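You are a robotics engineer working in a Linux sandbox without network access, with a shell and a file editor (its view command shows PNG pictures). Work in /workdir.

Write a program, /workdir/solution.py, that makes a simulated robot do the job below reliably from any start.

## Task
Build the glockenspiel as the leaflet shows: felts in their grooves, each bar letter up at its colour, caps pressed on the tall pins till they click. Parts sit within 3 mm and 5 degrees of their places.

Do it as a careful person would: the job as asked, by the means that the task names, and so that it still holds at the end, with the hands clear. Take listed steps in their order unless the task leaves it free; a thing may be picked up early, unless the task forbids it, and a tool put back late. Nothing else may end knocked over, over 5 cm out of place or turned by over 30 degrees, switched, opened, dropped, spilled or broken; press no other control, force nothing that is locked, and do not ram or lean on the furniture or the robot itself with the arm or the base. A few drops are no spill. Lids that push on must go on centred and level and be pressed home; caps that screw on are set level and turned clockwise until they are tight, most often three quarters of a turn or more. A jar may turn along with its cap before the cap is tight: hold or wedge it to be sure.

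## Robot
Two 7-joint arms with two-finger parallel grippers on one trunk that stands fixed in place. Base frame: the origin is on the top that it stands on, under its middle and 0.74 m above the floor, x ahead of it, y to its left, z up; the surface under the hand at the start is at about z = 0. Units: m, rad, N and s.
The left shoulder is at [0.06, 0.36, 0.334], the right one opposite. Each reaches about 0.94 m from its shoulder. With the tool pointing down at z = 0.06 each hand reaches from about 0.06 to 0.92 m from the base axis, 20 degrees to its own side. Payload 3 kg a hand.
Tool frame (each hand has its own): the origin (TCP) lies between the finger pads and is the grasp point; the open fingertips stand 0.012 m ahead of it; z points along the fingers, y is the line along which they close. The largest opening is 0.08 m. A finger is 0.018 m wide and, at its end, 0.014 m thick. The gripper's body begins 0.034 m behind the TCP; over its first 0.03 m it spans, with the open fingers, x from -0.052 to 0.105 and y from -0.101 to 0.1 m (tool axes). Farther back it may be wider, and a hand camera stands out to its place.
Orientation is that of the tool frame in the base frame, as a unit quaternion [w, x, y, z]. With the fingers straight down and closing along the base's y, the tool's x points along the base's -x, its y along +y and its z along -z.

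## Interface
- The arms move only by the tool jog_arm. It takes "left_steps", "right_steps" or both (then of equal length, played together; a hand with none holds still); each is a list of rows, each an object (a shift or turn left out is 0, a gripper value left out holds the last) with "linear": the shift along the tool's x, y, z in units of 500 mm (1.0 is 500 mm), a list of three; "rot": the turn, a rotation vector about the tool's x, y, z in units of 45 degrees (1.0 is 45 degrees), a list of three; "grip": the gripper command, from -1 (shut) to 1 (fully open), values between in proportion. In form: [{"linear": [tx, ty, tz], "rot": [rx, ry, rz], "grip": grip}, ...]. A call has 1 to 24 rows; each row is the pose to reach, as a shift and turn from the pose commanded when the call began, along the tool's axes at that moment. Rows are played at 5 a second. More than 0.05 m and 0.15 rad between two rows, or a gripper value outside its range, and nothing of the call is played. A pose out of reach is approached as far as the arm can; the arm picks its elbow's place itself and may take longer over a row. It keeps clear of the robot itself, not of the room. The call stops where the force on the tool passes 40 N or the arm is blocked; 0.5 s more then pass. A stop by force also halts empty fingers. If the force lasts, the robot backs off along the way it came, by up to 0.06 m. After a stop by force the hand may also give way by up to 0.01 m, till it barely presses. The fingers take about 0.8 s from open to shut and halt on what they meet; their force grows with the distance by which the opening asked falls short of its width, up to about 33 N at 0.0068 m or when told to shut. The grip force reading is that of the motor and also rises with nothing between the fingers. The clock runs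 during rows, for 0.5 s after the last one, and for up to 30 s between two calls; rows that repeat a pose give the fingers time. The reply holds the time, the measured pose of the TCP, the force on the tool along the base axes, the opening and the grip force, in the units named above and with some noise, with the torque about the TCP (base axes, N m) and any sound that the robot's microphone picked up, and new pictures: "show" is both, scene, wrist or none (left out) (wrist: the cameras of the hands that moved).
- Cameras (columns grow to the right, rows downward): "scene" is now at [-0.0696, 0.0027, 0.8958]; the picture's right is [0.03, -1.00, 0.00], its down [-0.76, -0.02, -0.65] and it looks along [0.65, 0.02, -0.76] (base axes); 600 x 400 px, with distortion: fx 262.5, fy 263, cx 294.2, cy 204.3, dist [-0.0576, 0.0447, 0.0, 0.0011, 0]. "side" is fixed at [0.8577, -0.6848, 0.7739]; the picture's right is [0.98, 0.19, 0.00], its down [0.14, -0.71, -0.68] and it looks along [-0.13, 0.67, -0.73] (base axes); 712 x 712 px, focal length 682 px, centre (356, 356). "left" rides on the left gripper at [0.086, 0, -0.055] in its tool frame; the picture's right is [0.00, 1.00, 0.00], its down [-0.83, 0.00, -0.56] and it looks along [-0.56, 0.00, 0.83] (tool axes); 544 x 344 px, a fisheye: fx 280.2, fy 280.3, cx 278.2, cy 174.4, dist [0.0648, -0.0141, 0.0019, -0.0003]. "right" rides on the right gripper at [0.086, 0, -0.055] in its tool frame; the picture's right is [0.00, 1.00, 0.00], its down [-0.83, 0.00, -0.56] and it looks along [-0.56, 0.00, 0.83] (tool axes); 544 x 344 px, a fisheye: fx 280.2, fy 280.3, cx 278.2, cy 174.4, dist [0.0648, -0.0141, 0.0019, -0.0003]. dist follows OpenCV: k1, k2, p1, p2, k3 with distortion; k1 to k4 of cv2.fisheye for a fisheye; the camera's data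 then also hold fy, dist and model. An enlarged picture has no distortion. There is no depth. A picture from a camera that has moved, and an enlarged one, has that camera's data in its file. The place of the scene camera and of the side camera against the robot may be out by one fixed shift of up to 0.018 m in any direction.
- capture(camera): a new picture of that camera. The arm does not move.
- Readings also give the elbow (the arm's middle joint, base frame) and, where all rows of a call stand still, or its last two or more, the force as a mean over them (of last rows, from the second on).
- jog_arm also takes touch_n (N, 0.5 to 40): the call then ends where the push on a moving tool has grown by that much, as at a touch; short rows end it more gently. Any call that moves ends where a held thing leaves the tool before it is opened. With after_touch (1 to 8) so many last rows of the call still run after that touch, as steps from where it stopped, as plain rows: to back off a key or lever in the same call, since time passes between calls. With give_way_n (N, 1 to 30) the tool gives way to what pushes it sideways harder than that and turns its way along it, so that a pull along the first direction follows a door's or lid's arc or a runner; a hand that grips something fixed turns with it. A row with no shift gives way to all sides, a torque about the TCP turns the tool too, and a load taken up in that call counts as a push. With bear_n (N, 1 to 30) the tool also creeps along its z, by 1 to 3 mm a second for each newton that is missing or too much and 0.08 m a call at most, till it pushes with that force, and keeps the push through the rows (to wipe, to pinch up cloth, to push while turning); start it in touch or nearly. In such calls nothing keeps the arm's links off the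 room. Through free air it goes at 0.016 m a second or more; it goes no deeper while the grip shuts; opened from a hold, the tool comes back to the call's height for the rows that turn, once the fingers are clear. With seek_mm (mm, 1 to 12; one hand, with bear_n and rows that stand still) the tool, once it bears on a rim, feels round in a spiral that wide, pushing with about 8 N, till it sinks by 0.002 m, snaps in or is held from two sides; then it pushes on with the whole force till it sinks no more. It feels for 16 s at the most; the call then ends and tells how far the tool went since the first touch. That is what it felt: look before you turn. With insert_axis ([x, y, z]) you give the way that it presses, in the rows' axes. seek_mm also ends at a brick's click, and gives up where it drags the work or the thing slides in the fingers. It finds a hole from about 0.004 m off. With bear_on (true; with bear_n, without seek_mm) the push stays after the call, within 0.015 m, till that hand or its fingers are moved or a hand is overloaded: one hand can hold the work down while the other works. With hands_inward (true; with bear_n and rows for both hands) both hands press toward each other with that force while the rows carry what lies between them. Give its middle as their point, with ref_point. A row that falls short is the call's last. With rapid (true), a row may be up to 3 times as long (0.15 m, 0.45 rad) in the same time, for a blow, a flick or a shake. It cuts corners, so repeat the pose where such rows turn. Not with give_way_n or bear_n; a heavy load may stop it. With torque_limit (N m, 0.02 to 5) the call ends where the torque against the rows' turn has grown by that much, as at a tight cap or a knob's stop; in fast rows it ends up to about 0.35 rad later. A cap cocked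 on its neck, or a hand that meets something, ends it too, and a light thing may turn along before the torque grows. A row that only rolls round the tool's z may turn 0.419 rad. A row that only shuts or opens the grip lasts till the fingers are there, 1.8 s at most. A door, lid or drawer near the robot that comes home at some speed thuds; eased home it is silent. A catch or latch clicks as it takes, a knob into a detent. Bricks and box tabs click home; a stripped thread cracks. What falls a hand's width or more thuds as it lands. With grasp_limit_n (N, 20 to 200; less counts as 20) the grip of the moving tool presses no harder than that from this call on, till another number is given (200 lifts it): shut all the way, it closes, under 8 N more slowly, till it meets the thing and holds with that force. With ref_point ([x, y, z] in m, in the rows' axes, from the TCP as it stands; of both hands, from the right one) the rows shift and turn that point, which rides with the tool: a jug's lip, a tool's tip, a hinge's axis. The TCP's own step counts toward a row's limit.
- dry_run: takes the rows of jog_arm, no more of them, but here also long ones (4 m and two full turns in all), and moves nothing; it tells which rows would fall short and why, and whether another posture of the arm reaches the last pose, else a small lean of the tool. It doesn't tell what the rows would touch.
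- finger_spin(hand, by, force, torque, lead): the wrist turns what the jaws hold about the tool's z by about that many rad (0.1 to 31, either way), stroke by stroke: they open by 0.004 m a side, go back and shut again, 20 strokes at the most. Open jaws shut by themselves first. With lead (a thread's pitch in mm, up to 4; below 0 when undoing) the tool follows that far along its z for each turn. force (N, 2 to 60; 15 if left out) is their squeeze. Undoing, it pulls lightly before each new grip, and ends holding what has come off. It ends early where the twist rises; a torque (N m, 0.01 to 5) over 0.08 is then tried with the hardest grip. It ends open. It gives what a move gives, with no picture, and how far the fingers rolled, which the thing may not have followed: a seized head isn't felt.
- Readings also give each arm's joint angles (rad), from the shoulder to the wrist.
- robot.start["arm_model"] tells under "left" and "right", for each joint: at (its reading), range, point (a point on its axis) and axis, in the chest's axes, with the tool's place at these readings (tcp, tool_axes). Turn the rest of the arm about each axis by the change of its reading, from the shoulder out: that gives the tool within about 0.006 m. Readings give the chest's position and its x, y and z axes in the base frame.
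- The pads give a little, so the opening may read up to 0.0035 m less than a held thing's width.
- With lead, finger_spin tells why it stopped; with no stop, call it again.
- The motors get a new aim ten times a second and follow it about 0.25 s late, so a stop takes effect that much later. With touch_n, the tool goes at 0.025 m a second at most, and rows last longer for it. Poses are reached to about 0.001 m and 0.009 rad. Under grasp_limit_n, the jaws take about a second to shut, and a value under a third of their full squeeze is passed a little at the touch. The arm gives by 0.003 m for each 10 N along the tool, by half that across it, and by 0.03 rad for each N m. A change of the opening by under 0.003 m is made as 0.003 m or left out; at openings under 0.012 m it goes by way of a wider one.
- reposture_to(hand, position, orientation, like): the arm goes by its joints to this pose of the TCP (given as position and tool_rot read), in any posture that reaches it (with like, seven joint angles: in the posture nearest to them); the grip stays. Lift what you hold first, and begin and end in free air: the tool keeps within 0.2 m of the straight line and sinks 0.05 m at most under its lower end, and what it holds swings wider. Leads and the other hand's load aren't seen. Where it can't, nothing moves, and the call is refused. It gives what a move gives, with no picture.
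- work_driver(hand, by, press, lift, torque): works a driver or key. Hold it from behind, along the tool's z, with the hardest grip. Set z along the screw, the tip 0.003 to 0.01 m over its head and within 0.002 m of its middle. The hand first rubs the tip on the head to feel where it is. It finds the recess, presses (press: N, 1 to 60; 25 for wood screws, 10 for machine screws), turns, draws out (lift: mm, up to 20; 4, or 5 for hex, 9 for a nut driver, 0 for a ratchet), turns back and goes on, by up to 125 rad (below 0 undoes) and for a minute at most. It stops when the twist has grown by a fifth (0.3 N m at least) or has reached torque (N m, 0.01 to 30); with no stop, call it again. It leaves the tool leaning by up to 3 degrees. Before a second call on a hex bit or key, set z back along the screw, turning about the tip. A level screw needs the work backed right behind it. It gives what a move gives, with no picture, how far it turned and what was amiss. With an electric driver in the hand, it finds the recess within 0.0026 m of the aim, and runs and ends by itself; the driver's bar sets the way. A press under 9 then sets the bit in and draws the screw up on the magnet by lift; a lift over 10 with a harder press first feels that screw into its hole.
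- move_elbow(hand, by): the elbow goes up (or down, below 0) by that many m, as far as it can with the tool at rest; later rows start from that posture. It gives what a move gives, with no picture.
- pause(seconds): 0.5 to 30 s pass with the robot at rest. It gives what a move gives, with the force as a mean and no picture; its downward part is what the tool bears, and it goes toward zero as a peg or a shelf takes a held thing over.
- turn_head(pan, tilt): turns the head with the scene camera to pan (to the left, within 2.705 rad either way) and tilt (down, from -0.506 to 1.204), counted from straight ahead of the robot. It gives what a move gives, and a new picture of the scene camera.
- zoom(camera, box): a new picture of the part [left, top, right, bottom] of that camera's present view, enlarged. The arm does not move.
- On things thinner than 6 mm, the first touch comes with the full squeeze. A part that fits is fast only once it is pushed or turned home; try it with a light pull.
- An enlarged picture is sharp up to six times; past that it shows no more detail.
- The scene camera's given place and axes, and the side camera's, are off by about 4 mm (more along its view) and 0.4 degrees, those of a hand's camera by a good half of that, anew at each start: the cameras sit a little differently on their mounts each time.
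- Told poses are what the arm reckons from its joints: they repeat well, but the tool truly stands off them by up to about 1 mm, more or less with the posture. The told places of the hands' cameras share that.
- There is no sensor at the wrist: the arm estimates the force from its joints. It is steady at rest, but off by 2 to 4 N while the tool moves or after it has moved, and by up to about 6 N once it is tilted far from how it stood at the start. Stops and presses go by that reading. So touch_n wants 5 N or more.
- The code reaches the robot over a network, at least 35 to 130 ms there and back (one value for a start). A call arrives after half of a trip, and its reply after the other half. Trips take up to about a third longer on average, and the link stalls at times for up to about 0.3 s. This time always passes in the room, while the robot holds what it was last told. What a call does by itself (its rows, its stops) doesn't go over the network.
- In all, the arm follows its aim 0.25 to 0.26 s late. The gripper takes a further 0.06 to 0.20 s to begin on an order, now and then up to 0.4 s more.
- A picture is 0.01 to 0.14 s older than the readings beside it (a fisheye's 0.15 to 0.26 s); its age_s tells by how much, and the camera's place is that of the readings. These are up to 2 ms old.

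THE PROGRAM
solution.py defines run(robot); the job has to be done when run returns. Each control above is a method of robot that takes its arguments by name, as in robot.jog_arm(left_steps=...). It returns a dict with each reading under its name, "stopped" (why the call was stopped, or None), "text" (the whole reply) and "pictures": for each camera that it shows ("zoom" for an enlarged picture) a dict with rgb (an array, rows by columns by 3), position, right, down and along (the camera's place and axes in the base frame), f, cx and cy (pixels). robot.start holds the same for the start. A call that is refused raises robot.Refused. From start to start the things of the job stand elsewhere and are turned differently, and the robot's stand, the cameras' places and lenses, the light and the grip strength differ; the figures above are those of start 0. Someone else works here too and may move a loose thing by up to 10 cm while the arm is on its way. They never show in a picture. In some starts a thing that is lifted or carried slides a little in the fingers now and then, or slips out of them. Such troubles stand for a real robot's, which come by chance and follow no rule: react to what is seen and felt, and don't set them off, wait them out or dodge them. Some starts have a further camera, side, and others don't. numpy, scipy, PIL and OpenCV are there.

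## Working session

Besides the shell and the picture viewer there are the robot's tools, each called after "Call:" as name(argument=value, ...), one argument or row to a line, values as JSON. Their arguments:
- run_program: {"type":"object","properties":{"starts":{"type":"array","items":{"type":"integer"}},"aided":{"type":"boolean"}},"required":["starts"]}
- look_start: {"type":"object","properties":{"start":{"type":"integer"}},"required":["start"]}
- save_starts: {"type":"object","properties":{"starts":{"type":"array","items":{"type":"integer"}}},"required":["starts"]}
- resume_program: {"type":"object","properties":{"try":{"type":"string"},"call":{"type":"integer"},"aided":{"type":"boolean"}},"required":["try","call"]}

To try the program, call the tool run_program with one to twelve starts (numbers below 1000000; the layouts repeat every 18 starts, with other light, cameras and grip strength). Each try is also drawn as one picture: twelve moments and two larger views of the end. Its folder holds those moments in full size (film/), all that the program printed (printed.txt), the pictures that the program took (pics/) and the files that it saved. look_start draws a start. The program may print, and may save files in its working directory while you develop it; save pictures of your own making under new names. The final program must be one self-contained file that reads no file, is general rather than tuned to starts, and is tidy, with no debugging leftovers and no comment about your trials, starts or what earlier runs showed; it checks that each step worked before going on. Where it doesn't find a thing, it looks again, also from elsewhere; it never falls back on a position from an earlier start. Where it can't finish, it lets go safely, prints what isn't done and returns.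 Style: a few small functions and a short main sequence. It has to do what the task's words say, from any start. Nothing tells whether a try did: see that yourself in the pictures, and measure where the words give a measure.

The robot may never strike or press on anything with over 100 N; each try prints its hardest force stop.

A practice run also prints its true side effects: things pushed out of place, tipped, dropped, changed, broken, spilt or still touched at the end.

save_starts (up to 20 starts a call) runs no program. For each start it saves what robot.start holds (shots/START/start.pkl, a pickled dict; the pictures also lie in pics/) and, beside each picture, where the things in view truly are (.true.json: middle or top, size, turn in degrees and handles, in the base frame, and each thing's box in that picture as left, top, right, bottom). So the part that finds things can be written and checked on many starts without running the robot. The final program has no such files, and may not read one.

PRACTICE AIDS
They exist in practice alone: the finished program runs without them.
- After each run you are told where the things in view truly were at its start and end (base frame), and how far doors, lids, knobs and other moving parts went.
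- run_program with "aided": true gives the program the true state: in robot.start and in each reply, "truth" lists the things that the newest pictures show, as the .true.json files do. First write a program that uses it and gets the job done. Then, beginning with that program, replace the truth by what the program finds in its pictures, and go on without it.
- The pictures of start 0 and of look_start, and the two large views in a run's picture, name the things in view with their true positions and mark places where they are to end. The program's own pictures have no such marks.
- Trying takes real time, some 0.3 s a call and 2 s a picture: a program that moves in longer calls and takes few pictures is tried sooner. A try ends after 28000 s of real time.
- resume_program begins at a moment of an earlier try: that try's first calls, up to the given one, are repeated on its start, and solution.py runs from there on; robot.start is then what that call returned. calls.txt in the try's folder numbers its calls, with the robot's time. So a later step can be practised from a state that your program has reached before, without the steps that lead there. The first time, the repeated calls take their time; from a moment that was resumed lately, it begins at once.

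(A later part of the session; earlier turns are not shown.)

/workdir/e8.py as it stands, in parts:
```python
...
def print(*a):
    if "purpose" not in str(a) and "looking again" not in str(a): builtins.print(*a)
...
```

Call:
run_program(
  starts=[90,91,92,93,94,95,96,97,98,99,100,101],
)

```text
start 90: the program ran to its end; ended at 1194 s after 605 calls; force stops 0; side effects: none; picture: runs/027_start90/film.png
truly, at the start (base frame, m): felt strip middle [0.722, 0.01, 0.019], turned 90.0 degrees; felt strip middle [0.769, 0.01, 0.019], turned 90.0 degrees; low c chime bar middle [0.63, -0.28, 0.024], turned -180.0 degrees; d chime bar middle [0.52, -0.28, 0.024], turned -180.0 degrees; e chime bar middle [0.685, -0.28, 0.024], turned 180.0 degrees; f chime bar middle [0.575, -0.28, 0.024], turned -180.0 degrees; g chime bar middle [0.63, 0.3, 0.024], turned -180.0 degrees; a chime bar middle [0.52, 0.3, 0.024], turned -180.0 degrees; b chime bar middle [0.685, 0.3, 0.024], turned -180.0 degrees; high c chime bar middle [0.575, 0.3, 0.024], turned -180.0 degrees; pin cap middle [0.775, -0.194, 0.019], turned 129.0 degrees; pin cap middle [0.81, -0.222, 0.007], turned 117.0 degrees; pin cap middle [0.795, -0.354, 0.019], turned 130.0 degrees; pin cap middle [0.707, -0.4, 0.007], turned -4.0 degrees; pin cap middle [0.758, 0.21, 0.021], turned -90.0 degrees; pin cap middle [0.826, 0.244, 0.007], turned 110.0 degrees
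truly, at the end (base frame, m): felt strip middle [0.566, 0.009, 0.045], turned 87.0 degrees; felt strip middle [0.623, 0.009, 0.045], turned 93.0 degrees; low c chime bar middle [0.595, -0.118, 0.055], turned 90.0 degrees; d chime bar middle [0.595, -0.08, 0.055], turned 90.0 degrees; e chime bar middle [0.595, -0.045, 0.055], turned 90.0 degrees; f chime bar middle [0.595, -0.008, 0.055], turned 90.0 degrees; g chime bar middle [0.594, 0.027, 0.055], turned 90.0 degrees; a chime bar middle [0.594, 0.064, 0.055], turned 90.0 degrees; b chime bar middle [0.595, 0.1, 0.055], turned 90.0 degrees; high c chime bar middle [0.595, 0.135, 0.055], turned 90.0 degrees; pin cap middle [0.554, 0.027, 0.071], turned -114.0 degrees; pin cap middle [0.55, -0.045, 0.071], turned -118.0 degrees; pin cap middle [0.548, -0.081, 0.071], turned -105.0 degrees; pin cap middle [0.552, -0.009, 0.071], turned -26.0 degrees; pin cap middle [0.56, 0.135, 0.071], turned -112.0 degrees; pin cap middle [0.546, -0.117, 0.071], turned -101.0 degrees

start 91: the program ran to its end; ended at 1073 s after 543 calls; force stops 0; side effects: none; picture: runs/027_start91/film.png
truly, at the start (base frame, m): felt strip middle [0.722, -0.04, 0.019], turned 90.0 degrees; felt strip middle [0.769, -0.04, 0.019], turned 90.0 degrees; low c chime bar middle [0.63, -0.33, 0.024], turned 180.0 degrees; d chime bar middle [0.52, -0.33, 0.024], turned 180.0 degrees; e chime bar middle [0.685, -0.33, 0.024], turned 180.0 degrees; f chime bar middle [0.575, -0.33, 0.024], turned 180.0 degrees; g chime bar middle [0.63, 0.25, 0.024], turned 180.0 degrees; a chime bar middle [0.52, 0.25, 0.024], turned 180.0 degrees; b chime bar middle [0.685, 0.25, 0.024], turned 180.0 degrees; high c chime bar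 middle [0.575, 0.25, 0.024], turned 180.0 degrees; pin cap middle [0.758, -0.24, 0.021], turned -90.0 degrees; pin cap middle [0.721, -0.292, 0.019], turned 106.0 degrees; pin cap middle [0.794, -0.458, 0.007], turned -145.0 degrees; pin cap middle [0.687, -0.457, 0.007], turned 131.0 degrees; pin cap middle [0.758, 0.16, 0.021], turned -90.0 degrees; pin cap middle [0.814, 0.189, 0.007], turned -98.0 degrees
truly, at the end (base frame, m): felt strip middle [0.566, -0.041, 0.045], turned 87.0 degrees; felt strip middle [0.623, -0.04, 0.045], turned 93.0 degrees; low c chime bar middle [0.595, -0.166, 0.055], turned 90.0 degrees; d chime bar middle [0.595, -0.131, 0.055], turned 90.0 degrees; e chime bar middle [0.595, -0.094, 0.055], turned 90.0 degrees; f chime bar middle [0.595, -0.058, 0.055], turned 89.0 degrees; g chime bar middle [0.595, -0.022, 0.055], turned 90.0 degrees; a chime bar middle [0.595, 0.014, 0.055], turned 90.0 degrees; b chime bar middle [0.595, 0.049, 0.055], turned 90.0 degrees; high c chime bar middle [0.595, 0.086, 0.055], turned 90.0 degrees; pin cap middle [0.552, -0.058, 0.071], turned -75.0 degrees; pin cap middle [0.546, -0.166, 0.071], turned -174.0 degrees; pin cap middle [0.55, -0.094, 0.071], turned -155.0 degrees; pin cap middle [0.548, -0.13, 0.071], turned 6.0 degrees; pin cap middle [0.56, 0.086, 0.071], turned -119.0 degrees; pin cap middle [0.556, 0.014, 0.071], turned 67.0 degrees

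start 92: the program ran to its end; ended at 1154 s after 573 calls; force stops 0; side effects: none; picture: runs/027_start92/film.png
truly, at the start (base frame, m): felt strip middle [0.722, 0.01, 0.019], turned 90.0 degrees; felt strip middle [0.769, 0.01, 0.019], turned 90.0 degrees; low c chime bar middle [0.63, -0.28, 0.024], turned 180.0 degrees; d chime bar middle [0.52, -0.28, 0.024], turned 180.0 degrees; e chime bar middle [0.685, -0.28, 0.024], turned 180.0 degrees; f chime bar middle [0.575, -0.28, 0.024], turned 180.0 degrees; g chime bar middle [0.63, 0.3, 0.024], turned 180.0 degrees; a chime bar middle [0.52, 0.3, 0.024], turned 180.0 degrees; b chime bar middle [0.685, 0.3, 0.024], turned 180.0 degrees; high c chime bar middle [0.575, 0.3, 0.024], turned 180.0 degrees; pin cap middle [0.751, -0.205, 0.019], turned -141.0 degrees; pin cap middle [0.787, -0.258, 0.019], turned 101.0 degrees; pin cap middle [0.797, -0.324, 0.019], turned 145.0 degrees; pin cap middle [0.705, -0.38, 0.019], turned -113.0 degrees; pin cap middle [0.788, 0.228, 0.019], turned -132.0 degrees; pin cap middle [0.758, 0.26, 0.021], turned -90.0 degrees
truly, at the end (base frame, m): felt strip middle [0.566, 0.01, 0.045], turned 87.0 degrees; felt strip middle [0.623, 0.01, 0.045], turned 93.0 degrees; low c chime bar middle [0.595, -0.116, 0.055], turned 90.0 degrees; d chime bar middle [0.595, -0.08, 0.055], turned 90.0 degrees; e chime bar middle [0.595, -0.044, 0.055], turned 90.0 degrees; f chime bar middle [0.595, -0.009, 0.055], turned 90.0 degrees; g chime bar middle [0.594, 0.028, 0.055], turned 89.0 degrees; a chime bar middle [0.595, 0.064, 0.055], turned 90.0 degrees; b chime bar middle [0.595, 0.1, 0.055], turned 90.0 degrees; high c chime bar middle [0.595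, 0.136, 0.055], turned 90.0 degrees; pin cap middle [0.551, -0.044, 0.071], turned -175.0 degrees; pin cap middle [0.553, -0.008, 0.071], turned -175.0 degrees; pin cap middle [0.549, -0.08, 0.071], turned -175.0 degrees; pin cap middle [0.547, -0.116, 0.071], turned -114.0 degrees; pin cap middle [0.559, 0.1, 0.071], turned 115.0 degrees; pin cap middle [0.561, 0.136, 0.071], turned -89.0 degrees

start 93: the program ran to its end; ended at 1156 s after 600 calls; force stops 0; side effects: none; picture: runs/027_start93/film.png
truly, at the start (base frame, m): felt strip middle [0.722, 0.01, 0.019], turned 90.0 degrees; felt strip middle [0.769, 0.01, 0.019], turned 90.0 degrees; low c chime bar middle [0.63, -0.28, 0.024], turned 180.0 degrees; d chime bar middle [0.52, -0.28, 0.024], turned 180.0 degrees; e chime bar middle [0.685, -0.28, 0.024], turned 180.0 degrees; f chime bar middle [0.575, -0.28, 0.024], turned 180.0 degrees; g chime bar middle [0.63, 0.3, 0.024], turned 180.0 degrees; a chime bar middle [0.52, 0.3, 0.024], turned 180.0 degrees; b chime bar middle [0.685, 0.3, 0.024], turned 180.0 degrees; high c chime bar middle [0.575, 0.3, 0.024], turned 180.0 degrees; pin cap middle [0.758, -0.19, 0.021], turned -90.0 degrees; pin cap middle [0.73, -0.219, 0.019], turned -29.0 degrees; pin cap middle [0.787, -0.31, 0.019], turned 158.0 degrees; pin cap middle [0.786, -0.415, 0.007], turned -14.0 degrees; pin cap middle [0.816, 0.236, 0.007], turned -25.0 degrees; pin cap middle [0.816, 0.284, 0.007], turned 40.0 degrees
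truly, at the end (base frame, m): felt strip middle [0.566, 0.01, 0.045], turned 87.0 degrees; felt strip middle [0.623, 0.009, 0.045], turned 93.0 degrees; low c chime bar middle [0.594, -0.117, 0.055], turned 90.0 degrees; d chime bar middle [0.595, -0.081, 0.055], turned 90.0 degrees; e chime bar middle [0.595, -0.044, 0.055], turned 90.0 degrees; f chime bar middle [0.595, -0.008, 0.055], turned 90.0 degrees; g chime bar middle [0.595, 0.026, 0.055], turned 90.0 degrees; a chime bar middle [0.595, 0.062, 0.055], turned 90.0 degrees; b chime bar middle [0.595, 0.099, 0.055], turned 90.0 degrees; high c chime bar middle [0.595, 0.136, 0.055], turned 90.0 degrees; pin cap middle [0.554, 0.027, 0.071], turned -90.0 degrees; pin cap middle [0.548, -0.081, 0.071], turned -154.0 degrees; pin cap middle [0.55, -0.045, 0.071], turned -148.0 degrees; pin cap middle [0.552, -0.009, 0.071], turned -68.0 degrees; pin cap middle [0.56, 0.135, 0.071], turned 170.0 degrees; pin cap middle [0.556, 0.063, 0.071], turned 27.0 degrees

start 94: the program ran to its end; ended at 1105 s after 561 calls; force stops 0; side effects: none; picture: runs/027_start94/film.png
truly, at the start (base frame, m): felt strip middle [0.722, 0.01, 0.019], turned 90.0 degrees; felt strip middle [0.769, 0.01, 0.019], turned 90.0 degrees; low c chime bar middle [0.63, -0.28, 0.024], turned -180.0 degrees; d chime bar middle [0.52, -0.28, 0.024], turned -180.0 degrees; e chime bar middle [0.685, -0.28, 0.024], turned 180.0 degrees; f chime bar middle [0.575, -0.28, 0.024], turned -180.0 degrees; g chime bar middle [0.63, 0.3, 0.024], turned -180.0 degrees; a chime bar middle [0.52, 0.3, 0.024], turned -180.0 degrees; b chime bar middle [0.685, 0.3, 0.024], turned -180.0 degrees; high c chime bar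 middle [0.575, 0.3, 0.024], turned -180.0 degrees; pin cap middle [0.735, -0.19, 0.019], turned 52.0 degrees; pin cap middle [0.8, -0.245, 0.019], turned 170.0 degrees; pin cap middle [0.742, -0.293, 0.019], turned 75.0 degrees; pin cap middle [0.775, -0.359, 0.019], turned -89.0 degrees; pin cap middle [0.758, 0.21, 0.021], turned -90.0 degrees; pin cap middle [0.818, 0.242, 0.007], turned 33.0 degrees
truly, at the end (base frame, m): felt strip middle [0.566, 0.009, 0.045], turned 87.0 degrees; felt strip middle [0.624, 0.01, 0.045], turned 93.0 degrees; low c chime bar middle [0.594, -0.115, 0.055], turned 90.0 degrees; d chime bar middle [0.594, -0.08, 0.055], turned 90.0 degrees; e chime bar middle [0.595, -0.043, 0.055], turned 90.0 degrees; f chime bar middle [0.594, -0.007, 0.055], turned 90.0 degrees; g chime bar middle [0.595, 0.029, 0.055], turned 90.0 degrees; a chime bar middle [0.595, 0.065, 0.055], turned 90.0 degrees; b chime bar middle [0.595, 0.1, 0.055], turned 90.0 degrees; high c chime bar middle [0.594, 0.137, 0.055], turned 90.0 degrees; pin cap middle [0.553, -0.008, 0.071], turned -177.0 degrees; pin cap middle [0.551, -0.044, 0.071], turned 115.0 degrees; pin cap middle [0.547, -0.116, 0.071], turned 153.0 degrees; pin cap middle [0.549, -0.08, 0.071], turned -154.0 degrees; pin cap middle [0.56, 0.136, 0.071], turned -105.0 degrees; pin cap middle [0.557, 0.064, 0.071], turned 154.0 degrees

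start 95: the program ran to its end; ended at 1136 s after 568 calls; force stops 0; side effects: none; picture: runs/027_start95/film.png
truly, at the start (base frame, m): felt strip middle [0.722, -0.04, 0.019], turned 90.0 degrees; felt strip middle [0.778, -0.089, 0.019], turned -98.0 degrees; low c chime bar middle [0.63, -0.33, 0.024], turned 180.0 degrees; d chime bar middle [0.52, -0.33, 0.024], turned 180.0 degrees; e chime bar middle [0.685, -0.33, 0.024], turned 180.0 degrees; f chime bar middle [0.575, -0.33, 0.024], turned 180.0 degrees; g chime bar middle [0.63, 0.25, 0.024], turned 180.0 degrees; a chime bar middle [0.52, 0.25, 0.024], turned 180.0 degrees; b chime bar middle [0.685, 0.25, 0.024], turned 180.0 degrees; high c chime bar middle [0.575, 0.25, 0.024], turned 180.0 degrees; pin cap middle [0.814, -0.272, 0.007], turned 144.0 degrees; pin cap middle [0.758, -0.29, 0.021], turned -90.0 degrees; pin cap middle [0.741, -0.324, 0.019], turned -176.0 degrees; pin cap middle [0.742, -0.423, 0.019], turned -84.0 degrees; pin cap middle [0.813, 0.16, 0.007], turned 166.0 degrees; pin cap middle [0.767, 0.23, 0.019], turned 8.0 degrees
truly, at the end (base frame, m): felt strip middle [0.566, -0.04, 0.045], turned 87.0 degrees; felt strip middle [0.623, -0.04, 0.045], turned -87.0 degrees; low c chime bar middle [0.595, -0.167, 0.055], turned 90.0 degrees; d chime bar middle [0.595, -0.13, 0.055], turned 90.0 degrees; e chime bar middle [0.595, -0.094, 0.055], turned 90.0 degrees; f chime bar middle [0.595, -0.058, 0.055], turned 90.0 degrees; g chime bar middle [0.595, -0.021, 0.055], turned 89.0 degrees; a chime bar middle [0.595, 0.014, 0.055], turned 90.0 degrees; b chime bar middle [0.595, 0.05, 0.055], turned 90.0 degrees; high c chime bar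 middle [0.595, 0.085, 0.055], turned 90.0 degrees; pin cap middle [0.55, -0.094, 0.071], turned -170.0 degrees; pin cap middle [0.552, -0.058, 0.071], turned -75.0 degrees; pin cap middle [0.548, -0.13, 0.071], turned -174.0 degrees; pin cap middle [0.546, -0.166, 0.071], turned -153.0 degrees; pin cap middle [0.554, -0.022, 0.071], turned 152.0 degrees; pin cap middle [0.56, 0.086, 0.071], turned 114.0 degrees

start 96: the program ran to its end; ended at 1207 s after 612 calls; force stops 0; side effects: none; picture: runs/027_start96/film.png
truly, at the start (base frame, m): felt strip middle [0.722, 0.01, 0.019], turned 90.0 degrees; felt strip middle [0.769, 0.01, 0.019], turned 90.0 degrees; low c chime bar middle [0.63, -0.28, 0.024], turned 180.0 degrees; d chime bar middle [0.52, -0.28, 0.024], turned 180.0 degrees; e chime bar middle [0.685, -0.28, 0.024], turned 180.0 degrees; f chime bar middle [0.575, -0.28, 0.024], turned 180.0 degrees; g chime bar middle [0.63, 0.3, 0.024], turned 180.0 degrees; a chime bar middle [0.52, 0.3, 0.024], turned 180.0 degrees; b chime bar middle [0.685, 0.3, 0.024], turned 180.0 degrees; high c chime bar middle [0.575, 0.3, 0.024], turned 180.0 degrees; pin cap middle [0.743, -0.216, 0.019], turned -173.0 degrees; pin cap middle [0.731, -0.258, 0.019], turned 34.0 degrees; pin cap middle [0.786, -0.342, 0.019], turned -79.0 degrees; pin cap middle [0.816, -0.361, 0.007], turned -111.0 degrees; pin cap middle [0.786, 0.211, 0.019], turned 129.0 degrees; pin cap middle [0.799, 0.245, 0.019], turned 160.0 degrees
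truly, at the end (base frame, m): felt strip middle [0.565, 0.009, 0.045], turned 87.0 degrees; felt strip middle [0.623, 0.01, 0.045], turned 93.0 degrees; low c chime bar middle [0.594, -0.117, 0.055], turned 90.0 degrees; d chime bar middle [0.594, -0.081, 0.055], turned 90.0 degrees; e chime bar middle [0.595, -0.045, 0.055], turned 90.0 degrees; f chime bar middle [0.595, -0.008, 0.055], turned 90.0 degrees; g chime bar middle [0.594, 0.028, 0.055], turned 90.0 degrees; a chime bar middle [0.595, 0.063, 0.055], turned 89.0 degrees; b chime bar middle [0.595, 0.1, 0.055], turned 90.0 degrees; high c chime bar middle [0.595, 0.136, 0.055], turned 90.0 degrees; pin cap middle [0.548, -0.081, 0.071], turned -61.0 degrees; pin cap middle [0.546, -0.117, 0.071], turned -172.0 degrees; pin cap middle [0.55, -0.045, 0.071], turned -121.0 degrees; pin cap middle [0.552, -0.009, 0.071], turned -108.0 degrees; pin cap middle [0.556, 0.063, 0.071], turned 11.0 degrees; pin cap middle [0.558, 0.099, 0.071], turned 78.0 degrees
the cap of A: it has shifted in the fingers; looking again

start 97: the program ran to its end; ended at 1196 s after 603 calls; force stops 0; side effects: none; picture: runs/027_start97/film.png
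truly, at the start (base frame, m): felt strip middle [0.722, 0.01, 0.019], turned 90.0 degrees; felt strip middle [0.769, 0.01, 0.019], turned 90.0 degrees; low c chime bar middle [0.63, -0.28, 0.024], turned 180.0 degrees; d chime bar middle [0.52, -0.28, 0.024], turned 180.0 degrees; e chime bar middle [0.685, -0.28, 0.024], turned 180.0 degrees; f chime bar middle [0.575, -0.28, 0.024], turned 180.0 degrees; g chime bar middle [0.63, 0.3, 0.024], turned 180.0 degrees; a chime bar middle [0.52, 0.3, 0.024], turned 180.0 degrees; b chime bar middle [0.685, 0.3, 0.024], turned 180.0 degrees; high c chime bar middle [0.575, 0.3, 0.024], turned 180.0 degrees; pin cap middle [0.796, -0.182, 0.019], turned 172.0 degrees; pin cap middle [0.782, -0.256, 0.019], turned -165.0 degrees; pin cap middle [0.731, -0.292, 0.019], turned 177.0 degrees; pin cap middle [0.734, -0.403, 0.007], turned 102.0 degrees; pin cap middle [0.788, 0.23, 0.019], turned 36.0 degrees; pin cap middle [0.79, 0.275, 0.019], turned -26.0 degrees
truly, at the end (base frame, m): felt strip middle [0.566, 0.008, 0.045], turned 87.0 degrees; felt strip middle [0.622, 0.01, 0.045], turned 93.0 degrees; low c chime bar middle [0.595, -0.116, 0.055], turned 89.0 degrees; d chime bar middle [0.594, -0.081, 0.055], turned 90.0 degrees; e chime bar middle [0.595, -0.044, 0.055], turned 90.0 degrees; f chime bar middle [0.595, -0.008, 0.055], turned 89.0 degrees; g chime bar middle [0.594, 0.028, 0.055], turned 90.0 degrees; a chime bar middle [0.595, 0.064, 0.055], turned 90.0 degrees; b chime bar middle [0.595, 0.1, 0.055], turned 90.0 degrees; high c chime bar middle [0.595, 0.136, 0.055], turned 90.0 degrees; pin cap middle [0.55, -0.045, 0.071], turned 157.0 degrees; pin cap middle [0.552, -0.009, 0.071],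 turned -153.0 degrees; pin cap middle [0.546, -0.117, 0.071], turned -173.0 degrees; pin cap middle [0.548, -0.081, 0.071], turned 171.0 degrees; pin cap middle [0.554, 0.027, 0.071], turned 64.0 degrees; pin cap middle [0.56, 0.135, 0.071], turned 116.0 degrees

start 98: the program ran to its end; ended at 1138 s after 581 calls; force stops 0; side effects: none; picture: runs/027_start98/film.png
truly, at the start (base frame, m): felt strip middle [0.722, 0.01, 0.019], turned 90.0 degrees; felt strip middle [0.769, 0.01, 0.019], turned 90.0 degrees; low c chime bar middle [0.63, -0.28, 0.024], turned 180.0 degrees; d chime bar middle [0.52, -0.28, 0.024], turned 180.0 degrees; e chime bar middle [0.685, -0.28, 0.024], turned 180.0 degrees; f chime bar middle [0.575, -0.28, 0.024], turned 180.0 degrees; g chime bar middle [0.63, 0.3, 0.024], turned 180.0 degrees; a chime bar middle [0.52, 0.3, 0.024], turned 180.0 degrees; b chime bar middle [0.685, 0.3, 0.024], turned 180.0 degrees; high c chime bar middle [0.575, 0.3, 0.024], turned 180.0 degrees; pin cap middle [0.758, -0.19, 0.021], turned -90.0 degrees; pin cap middle [0.799, -0.247, 0.019], turned -128.0 degrees; pin cap middle [0.725, -0.319, 0.019], turned -126.0 degrees; pin cap middle [0.724, -0.407, 0.007], turned -137.0 degrees; pin cap middle [0.758, 0.21, 0.021], turned -90.0 degrees; pin cap middle [0.798, 0.252, 0.019], turned 124.0 degrees
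truly, at the end (base frame, m): felt strip middle [0.565, 0.01, 0.045], turned 87.0 degrees; felt strip middle [0.623, 0.009, 0.045], turned 93.0 degrees; low c chime bar middle [0.594, -0.116, 0.055], turned 89.0 degrees; d chime bar middle [0.595, -0.08, 0.055], turned 90.0 degrees; e chime bar middle [0.594, -0.044, 0.055], turned 90.0 degrees; f chime bar middle [0.595, -0.008, 0.055], turned 90.0 degrees; g chime bar middle [0.595, 0.028, 0.055], turned 90.0 degrees; a chime bar middle [0.595, 0.063, 0.055], turned 90.0 degrees; b chime bar middle [0.595, 0.1, 0.055], turned 90.0 degrees; high c chime bar middle [0.594, 0.136, 0.055], turned 90.0 degrees; pin cap middle [0.552, -0.008, 0.071], turned -90.0 degrees; pin cap middle [0.55, -0.044, 0.071], turned -175.0 degrees; pin cap middle [0.546, -0.116, 0.071], turned 19.0 degrees; pin cap middle [0.548, -0.08, 0.071], turned -100.0 degrees; pin cap middle [0.56, 0.136, 0.071], turned -120.0 degrees; pin cap middle [0.558, 0.1, 0.071], turned 62.0 degrees

start 99: the program ran to its end; ended at 1123 s after 571 calls; force stops 0; side effects: none; picture: runs/027_start99/film.png
truly, at the start (base frame, m): felt strip middle [0.722, 0.01, 0.019], turned 90.0 degrees; felt strip middle [0.769, 0.01, 0.019], turned 90.0 degrees; low c chime bar middle [0.63, -0.28, 0.024], turned 180.0 degrees; d chime bar middle [0.52, -0.28, 0.024], turned 180.0 degrees; e chime bar middle [0.685, -0.28, 0.024], turned 180.0 degrees; f chime bar middle [0.575, -0.28, 0.024], turned 180.0 degrees; g chime bar middle [0.63, 0.3, 0.024], turned 180.0 degrees; a chime bar middle [0.52, 0.3, 0.024], turned 180.0 degrees; b chime bar middle [0.685, 0.3, 0.024], turned 180.0 degrees; high c chime bar middle [0.575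, 0.3, 0.024], turned 180.0 degrees; pin cap middle [0.742, -0.239, 0.019], turned -71.0 degrees; pin cap middle [0.719, -0.275, 0.019], turned 122.0 degrees; pin cap middle [0.814, -0.362, 0.009], turned 19.0 degrees; pin cap middle [0.817, -0.401, 0.007], turned -134.0 degrees; pin cap middle [0.758, 0.21, 0.021], turned -90.0 degrees; pin cap middle [0.817, 0.239, 0.007], turned -99.0 degrees
truly, at the end (base frame, m): felt strip middle [0.566, 0.009, 0.045], turned 87.0 degrees; felt strip middle [0.622, 0.009, 0.045], turned 93.0 degrees; low c chime bar middle [0.595, -0.117, 0.055], turned 90.0 degrees; d chime bar middle [0.595, -0.081, 0.055], turned 90.0 degrees; e chime bar middle [0.595, -0.044, 0.055], turned 89.0 degrees; f chime bar middle [0.595, -0.009, 0.055], turned 90.0 degrees; g chime bar middle [0.595, 0.027, 0.055], turned 90.0 degrees; a chime bar middle [0.595, 0.063, 0.055], turned 90.0 degrees; b chime bar middle [0.595, 0.099, 0.055], turned 90.0 degrees; high c chime bar middle [0.595, 0.136, 0.055], turned 90.0 degrees; pin cap middle [0.548, -0.081, 0.071], turned -123.0 degrees; pin cap middle [0.546, -0.117, 0.071], turned 148.0 degrees; pin cap middle [0.552, -0.009, 0.071], turned -84.0 degrees; pin cap middle [0.55, -0.045, 0.071], turned -121.0 degrees; pin cap middle [0.558, 0.099, 0.071], turned -100.0 degrees; pin cap middle [0.554, 0.027, 0.071], turned 64.0 degrees
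the cap of high C: the fingers shut to 0 mm; looking again

start 100: the program ran to its end; ended at 1180 s after 585 calls; force stops 1, the hardest at 40 N; side effects: none; picture: runs/027_start100/film.png
truly, at the start (base frame, m): felt strip middle [0.772, -0.04, 0.019], turned 90.0 degrees; felt strip middle [0.819, -0.04, 0.019], turned 90.0 degrees; low c chime bar middle [0.68, -0.33, 0.024], turned 180.0 degrees; d chime bar middle [0.57, -0.33, 0.024], turned 180.0 degrees; e chime bar middle [0.735, -0.33, 0.024], turned 180.0 degrees; f chime bar middle [0.625, -0.33, 0.024], turned 180.0 degrees; g chime bar middle [0.68, 0.25, 0.024], turned 180.0 degrees; a chime bar middle [0.57, 0.25, 0.024], turned 180.0 degrees; b chime bar middle [0.735, 0.25, 0.024], turned 180.0 degrees; high c chime bar middle [0.625, 0.25, 0.024], turned 180.0 degrees; pin cap middle [0.769, -0.259, 0.019], turned 166.0 degrees; pin cap middle [0.774, -0.317, 0.019], turned 164.0 degrees; pin cap middle [0.841, -0.35, 0.019], turned -99.0 degrees; pin cap middle [0.817, -0.419, 0.019], turned 147.0 degrees; pin cap middle [0.848, 0.178, 0.019], turned -98.0 degrees; pin cap middle [0.808, 0.21, 0.021], turned -90.0 degrees
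truly, at the end (base frame, m): felt strip middle [0.616, -0.04, 0.045], turned 87.0 degrees; felt strip middle [0.673, -0.04, 0.045], turned 93.0 degrees; low c chime bar middle [0.644, -0.166, 0.055], turned 89.0 degrees; d chime bar middle [0.645, -0.13, 0.055], turned 90.0 degrees; e chime bar middle [0.645, -0.094, 0.055], turned 90.0 degrees; f chime bar middle [0.645, -0.059, 0.055], turned 90.0 degrees; g chime bar middle [0.645, -0.023, 0.055], turned 90.0 degrees; a chime bar middle [0.645, 0.014, 0.055], turned 90.0 degrees; b chime bar middle [0.645, 0.05, 0.055], turned 90.0 degrees; high c chime bar middle [0.645, 0.086, 0.055], turned 90.0 degrees; pin cap middle [0.601, -0.094, 0.071], turned -161.0 degrees; pin cap middle [0.599, -0.13, 0.071], turned 161.0 degrees; pin cap middle [0.603, -0.058, 0.071], turned -160.0 degrees; pin cap middle [0.597, -0.166, 0.071], turned -156.0 degrees; pin cap middle [0.605, -0.022, 0.071], turned 79.0 degrees; pin cap middle [0.609, 0.05, 0.071], turned -89.0 degrees
bar low C: it has slipped out of the fingers; looking again

start 101: the program ran to its end; ended at 1240 s after 614 calls; force stops 0; side effects: none; picture: runs/027_start101/film.png
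truly, at the start (base frame, m): felt strip middle [0.722, 0.06, 0.019], turned 90.0 degrees; felt strip middle [0.769, 0.06, 0.019], turned 90.0 degrees; low c chime bar middle [0.63, -0.23, 0.024], turned 180.0 degrees; d chime bar middle [0.52, -0.23, 0.024], turned 180.0 degrees; e chime bar middle [0.685, -0.23, 0.024], turned 180.0 degrees; f chime bar middle [0.575, -0.23, 0.024], turned 180.0 degrees; g chime bar middle [0.63, 0.35, 0.024], turned 180.0 degrees; a chime bar middle [0.52, 0.35, 0.024], turned 180.0 degrees; b chime bar middle [0.685, 0.35, 0.024], turned 180.0 degrees; high c chime bar middle [0.575, 0.35, 0.024], turned 180.0 degrees; pin cap middle [0.727, -0.162, 0.019], turned 174.0 degrees; pin cap middle [0.729, -0.204, 0.019], turned 97.0 degrees; pin cap middle [0.757, -0.298, 0.019], turned 72.0 degrees; pin cap middle [0.726, -0.398, 0.007], turned -98.0 degrees; pin cap middle [0.822, 0.284, 0.007], turned -53.0 degrees; pin cap middle [0.808, 0.307, 0.009], turned -24.0 degrees
truly, at the end (base frame, m): felt strip middle [0.566, 0.059, 0.045], turned 87.0 degrees; felt strip middle [0.624, 0.06, 0.045], turned 93.0 degrees; low c chime bar middle [0.595, -0.066, 0.055], turned 90.0 degrees; d chime bar middle [0.594, -0.03, 0.055], turned 89.0 degrees; e chime bar middle [0.595, 0.005, 0.055], turned 90.0 degrees; f chime bar middle [0.595, 0.042, 0.055], turned 90.0 degrees; g chime bar middle [0.595, 0.077, 0.055], turned 90.0 degrees; a chime bar middle [0.595, 0.113, 0.055], turned 89.0 degrees; b chime bar middle [0.595, 0.15, 0.055], turned 90.0 degrees; high c chime bar middle [0.595, 0.185, 0.055], turned 90.0 degrees; pin cap middle [0.548, -0.03, 0.071], turned 151.0 degrees; pin cap middle [0.552, 0.042, 0.071],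 turned -175.0 degrees; pin cap middle [0.546, -0.066, 0.071], turned 156.0 degrees; pin cap middle [0.55, 0.006, 0.071], turned -64.0 degrees; pin cap middle [0.556, 0.114, 0.071], turned -103.0 degrees; pin cap middle [0.554, 0.078, 0.071], turned -25.0 degrees
bar D: it has slipped out of the fingers; looking again
the cap of A: the fingers met something on their way; looking again
the cap of F: the fingers met something on their way; looking again
```

```bash
cd /workdir && ls runs/027_start90 runs/027_start90/film; python3 -c "
from PIL import Image; import glob
print(Image.open('runs/027_start90/film.png').size,[Image.open(f).size for f in sorted(glob.glob('runs/027_start90/film/*'))[-3:]])"; tail -3 runs/027_start90/calls.txt; cat runs/027_*/printed.txt
```

```text
runs/027_start90:
calls.txt
film
film.png
pics
printed.txt
solution.py

runs/027_start90/film:
00_0s.png
01_47s.png
02_86s.png
03_130s.png
04_189s.png
05_269s.png
06_424s.png
07_588s.png
08_770s.png
09_900s.png
10_1053s.png
11_1194s.png
(1280, 1000) [(640, 400), (640, 400), (640, 400)]
603 1188.8 s jog_arm
604 1188.8 s zoom
605 1193.8 s jog_arm
bar low C: it has slipped out of the fingers; looking again
bar D: it has slipped out of the fingers; looking again
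the cap of A: the fingers met something on their way; looking again
the cap of F: the fingers met something on their way; looking again
the cap of A: it has shifted in the fingers; looking again
the cap of high C: the fingers shut to 0 mm; looking again
```

View /workdir/runs/027_start100/film.png

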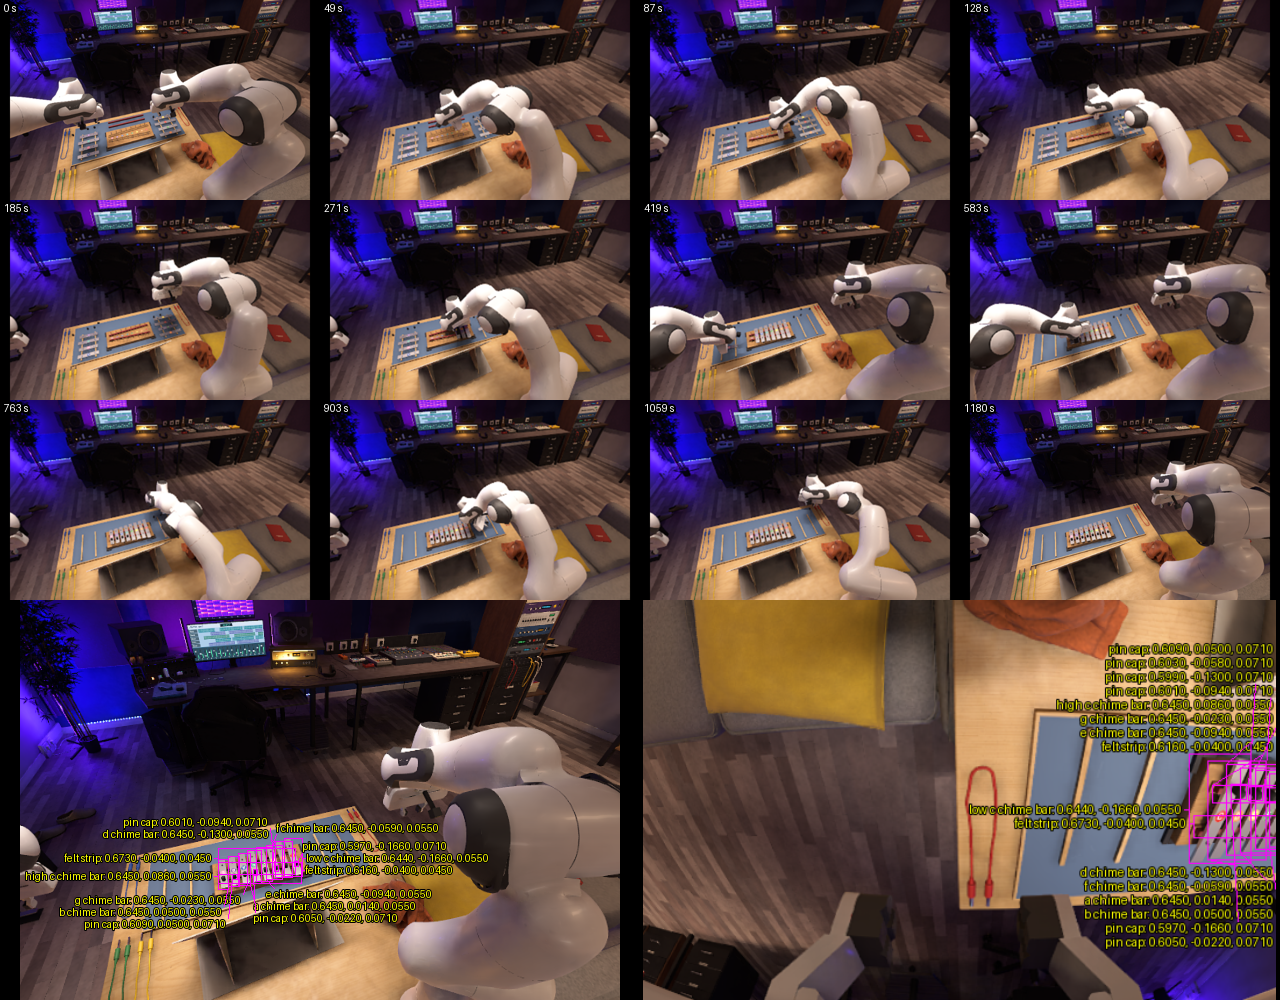

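```bash
cd /workdir && cat > endv.py <<'E'
import sys,glob,cv2,numpy as np
from PIL import Image
ims=[]
for d in sorted(glob.glob(f'runs/{sys.argv[1]}_*'),key=lambda d:int(d.split('start')[1])):
    a=np.array(Image.open(sorted(glob.glob(d+'/film/*'))[-1]).convert('RGB'))
    ims.append(cv2.putText(cv2.resize(a[215:325,175:345],None,fx=2.4,fy=2.4,interpolation=cv2.INTER_CUBIC),d.split('start')[1],(3,16),0,0.55,(255,255,0),1))
while len(ims)%3: ims.append(ims[0]*0)
Image.fromarray(np.vstack([np.hstack(ims[i:i+3]) for i in range(0,len(ims),3)])).save('tmp/m1.png')
E
python3 endv.py 027; ls runs/027_start100/pics | tail -12
```

```text
618_zoom.json
618_zoom.png
625_zoom.json
625_zoom.png
631_zoom.json
631_zoom.png
633_zoom.json
633_zoom.png
639_zoom.json
639_zoom.png
641_zoom.json
641_zoom.png
```

View /workdir/tmp/m1.png

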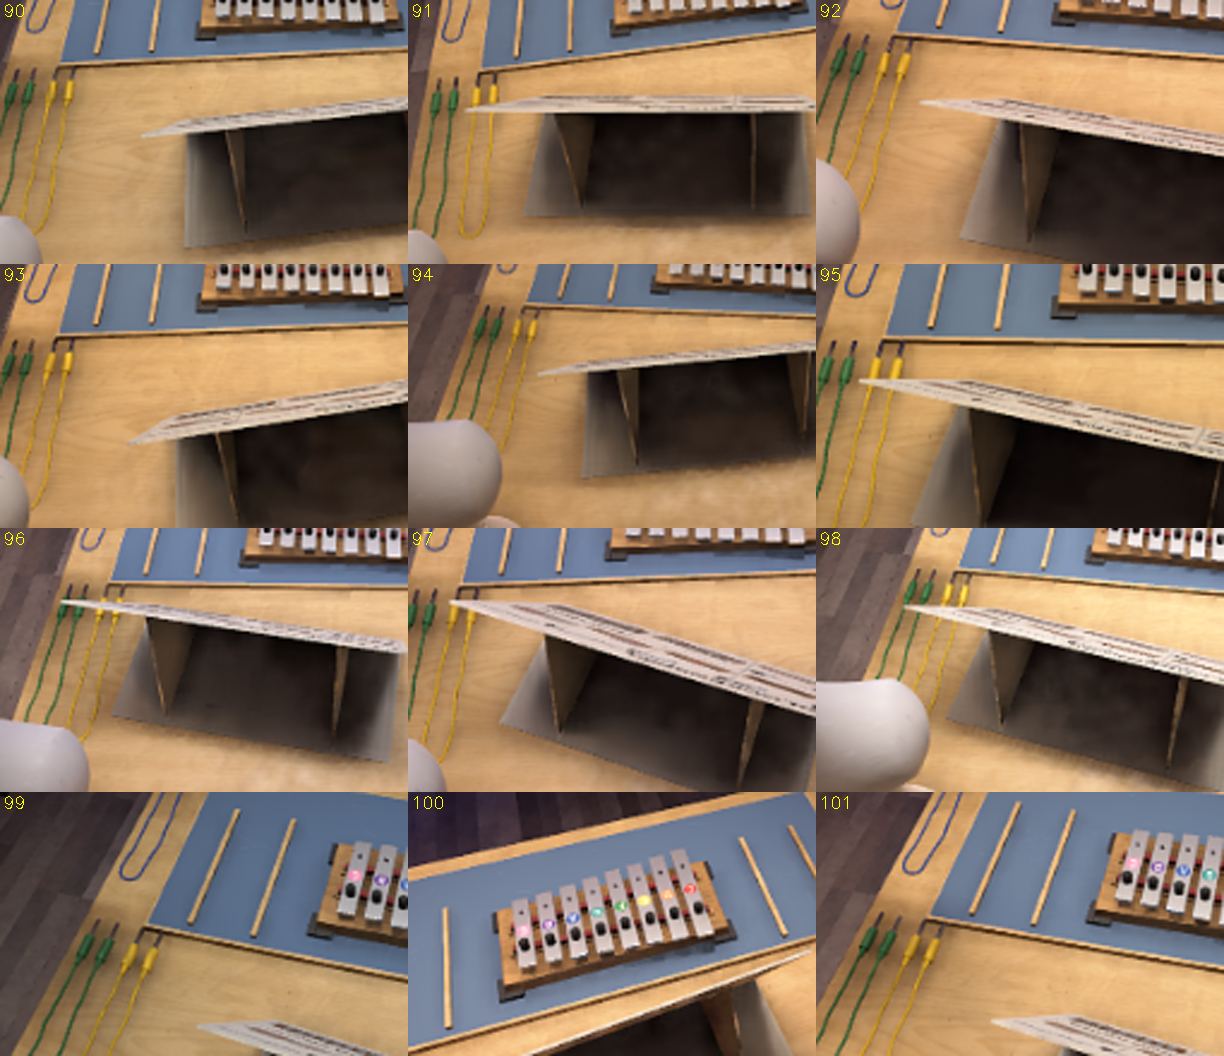

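```bash
cd /workdir && cat > endv.py <<'E'
import sys,glob,cv2,numpy as np
from PIL import Image
ims=[]
for d in sorted(glob.glob(f'runs/{sys.argv[1]}_*'),key=lambda d:int(d.split('start')[1])):
    fs=sorted(glob.glob(d+'/film/*'))
    a=np.array(Image.open(fs[-1]).convert('RGB')); h=cv2.cvtColor(a,cv2.COLOR_RGB2HSV)
    m=np.uint8((h[...,0]>98)&(h[...,0]<118)&(h[...,1]>40)&(h[...,1]<150)&(h[...,2]>90))
    n,l,st,c=cv2.connectedComponentsWithStats(cv2.morphologyEx(m,cv2.MORPH_CLOSE,np.ones((9,9))))
    k=1+st[1:,4].argmax(); x,y=st[k,0]+st[k,2]//2,st[k,1]+st[k,3]//2
    crop=cv2.getRectSubPix(a,(170,100),(float(x),float(y)))
    ims.append(cv2.putText(cv2.resize(crop,None,fx=2.6,fy=2.6,interpolation=cv2.INTER_CUBIC),d.split('start')[1],(3,16),0,0.55,(255,255,0),1))
while len(ims)%3: ims.append(ims[0]*0)
Image.fromarray(np.vstack([np.hstack(ims[i:i+3]) for i in range(0,len(ims),3)])).save('tmp/m1.png')
E
python3 endv.py 027
```

```text
(no output)
```

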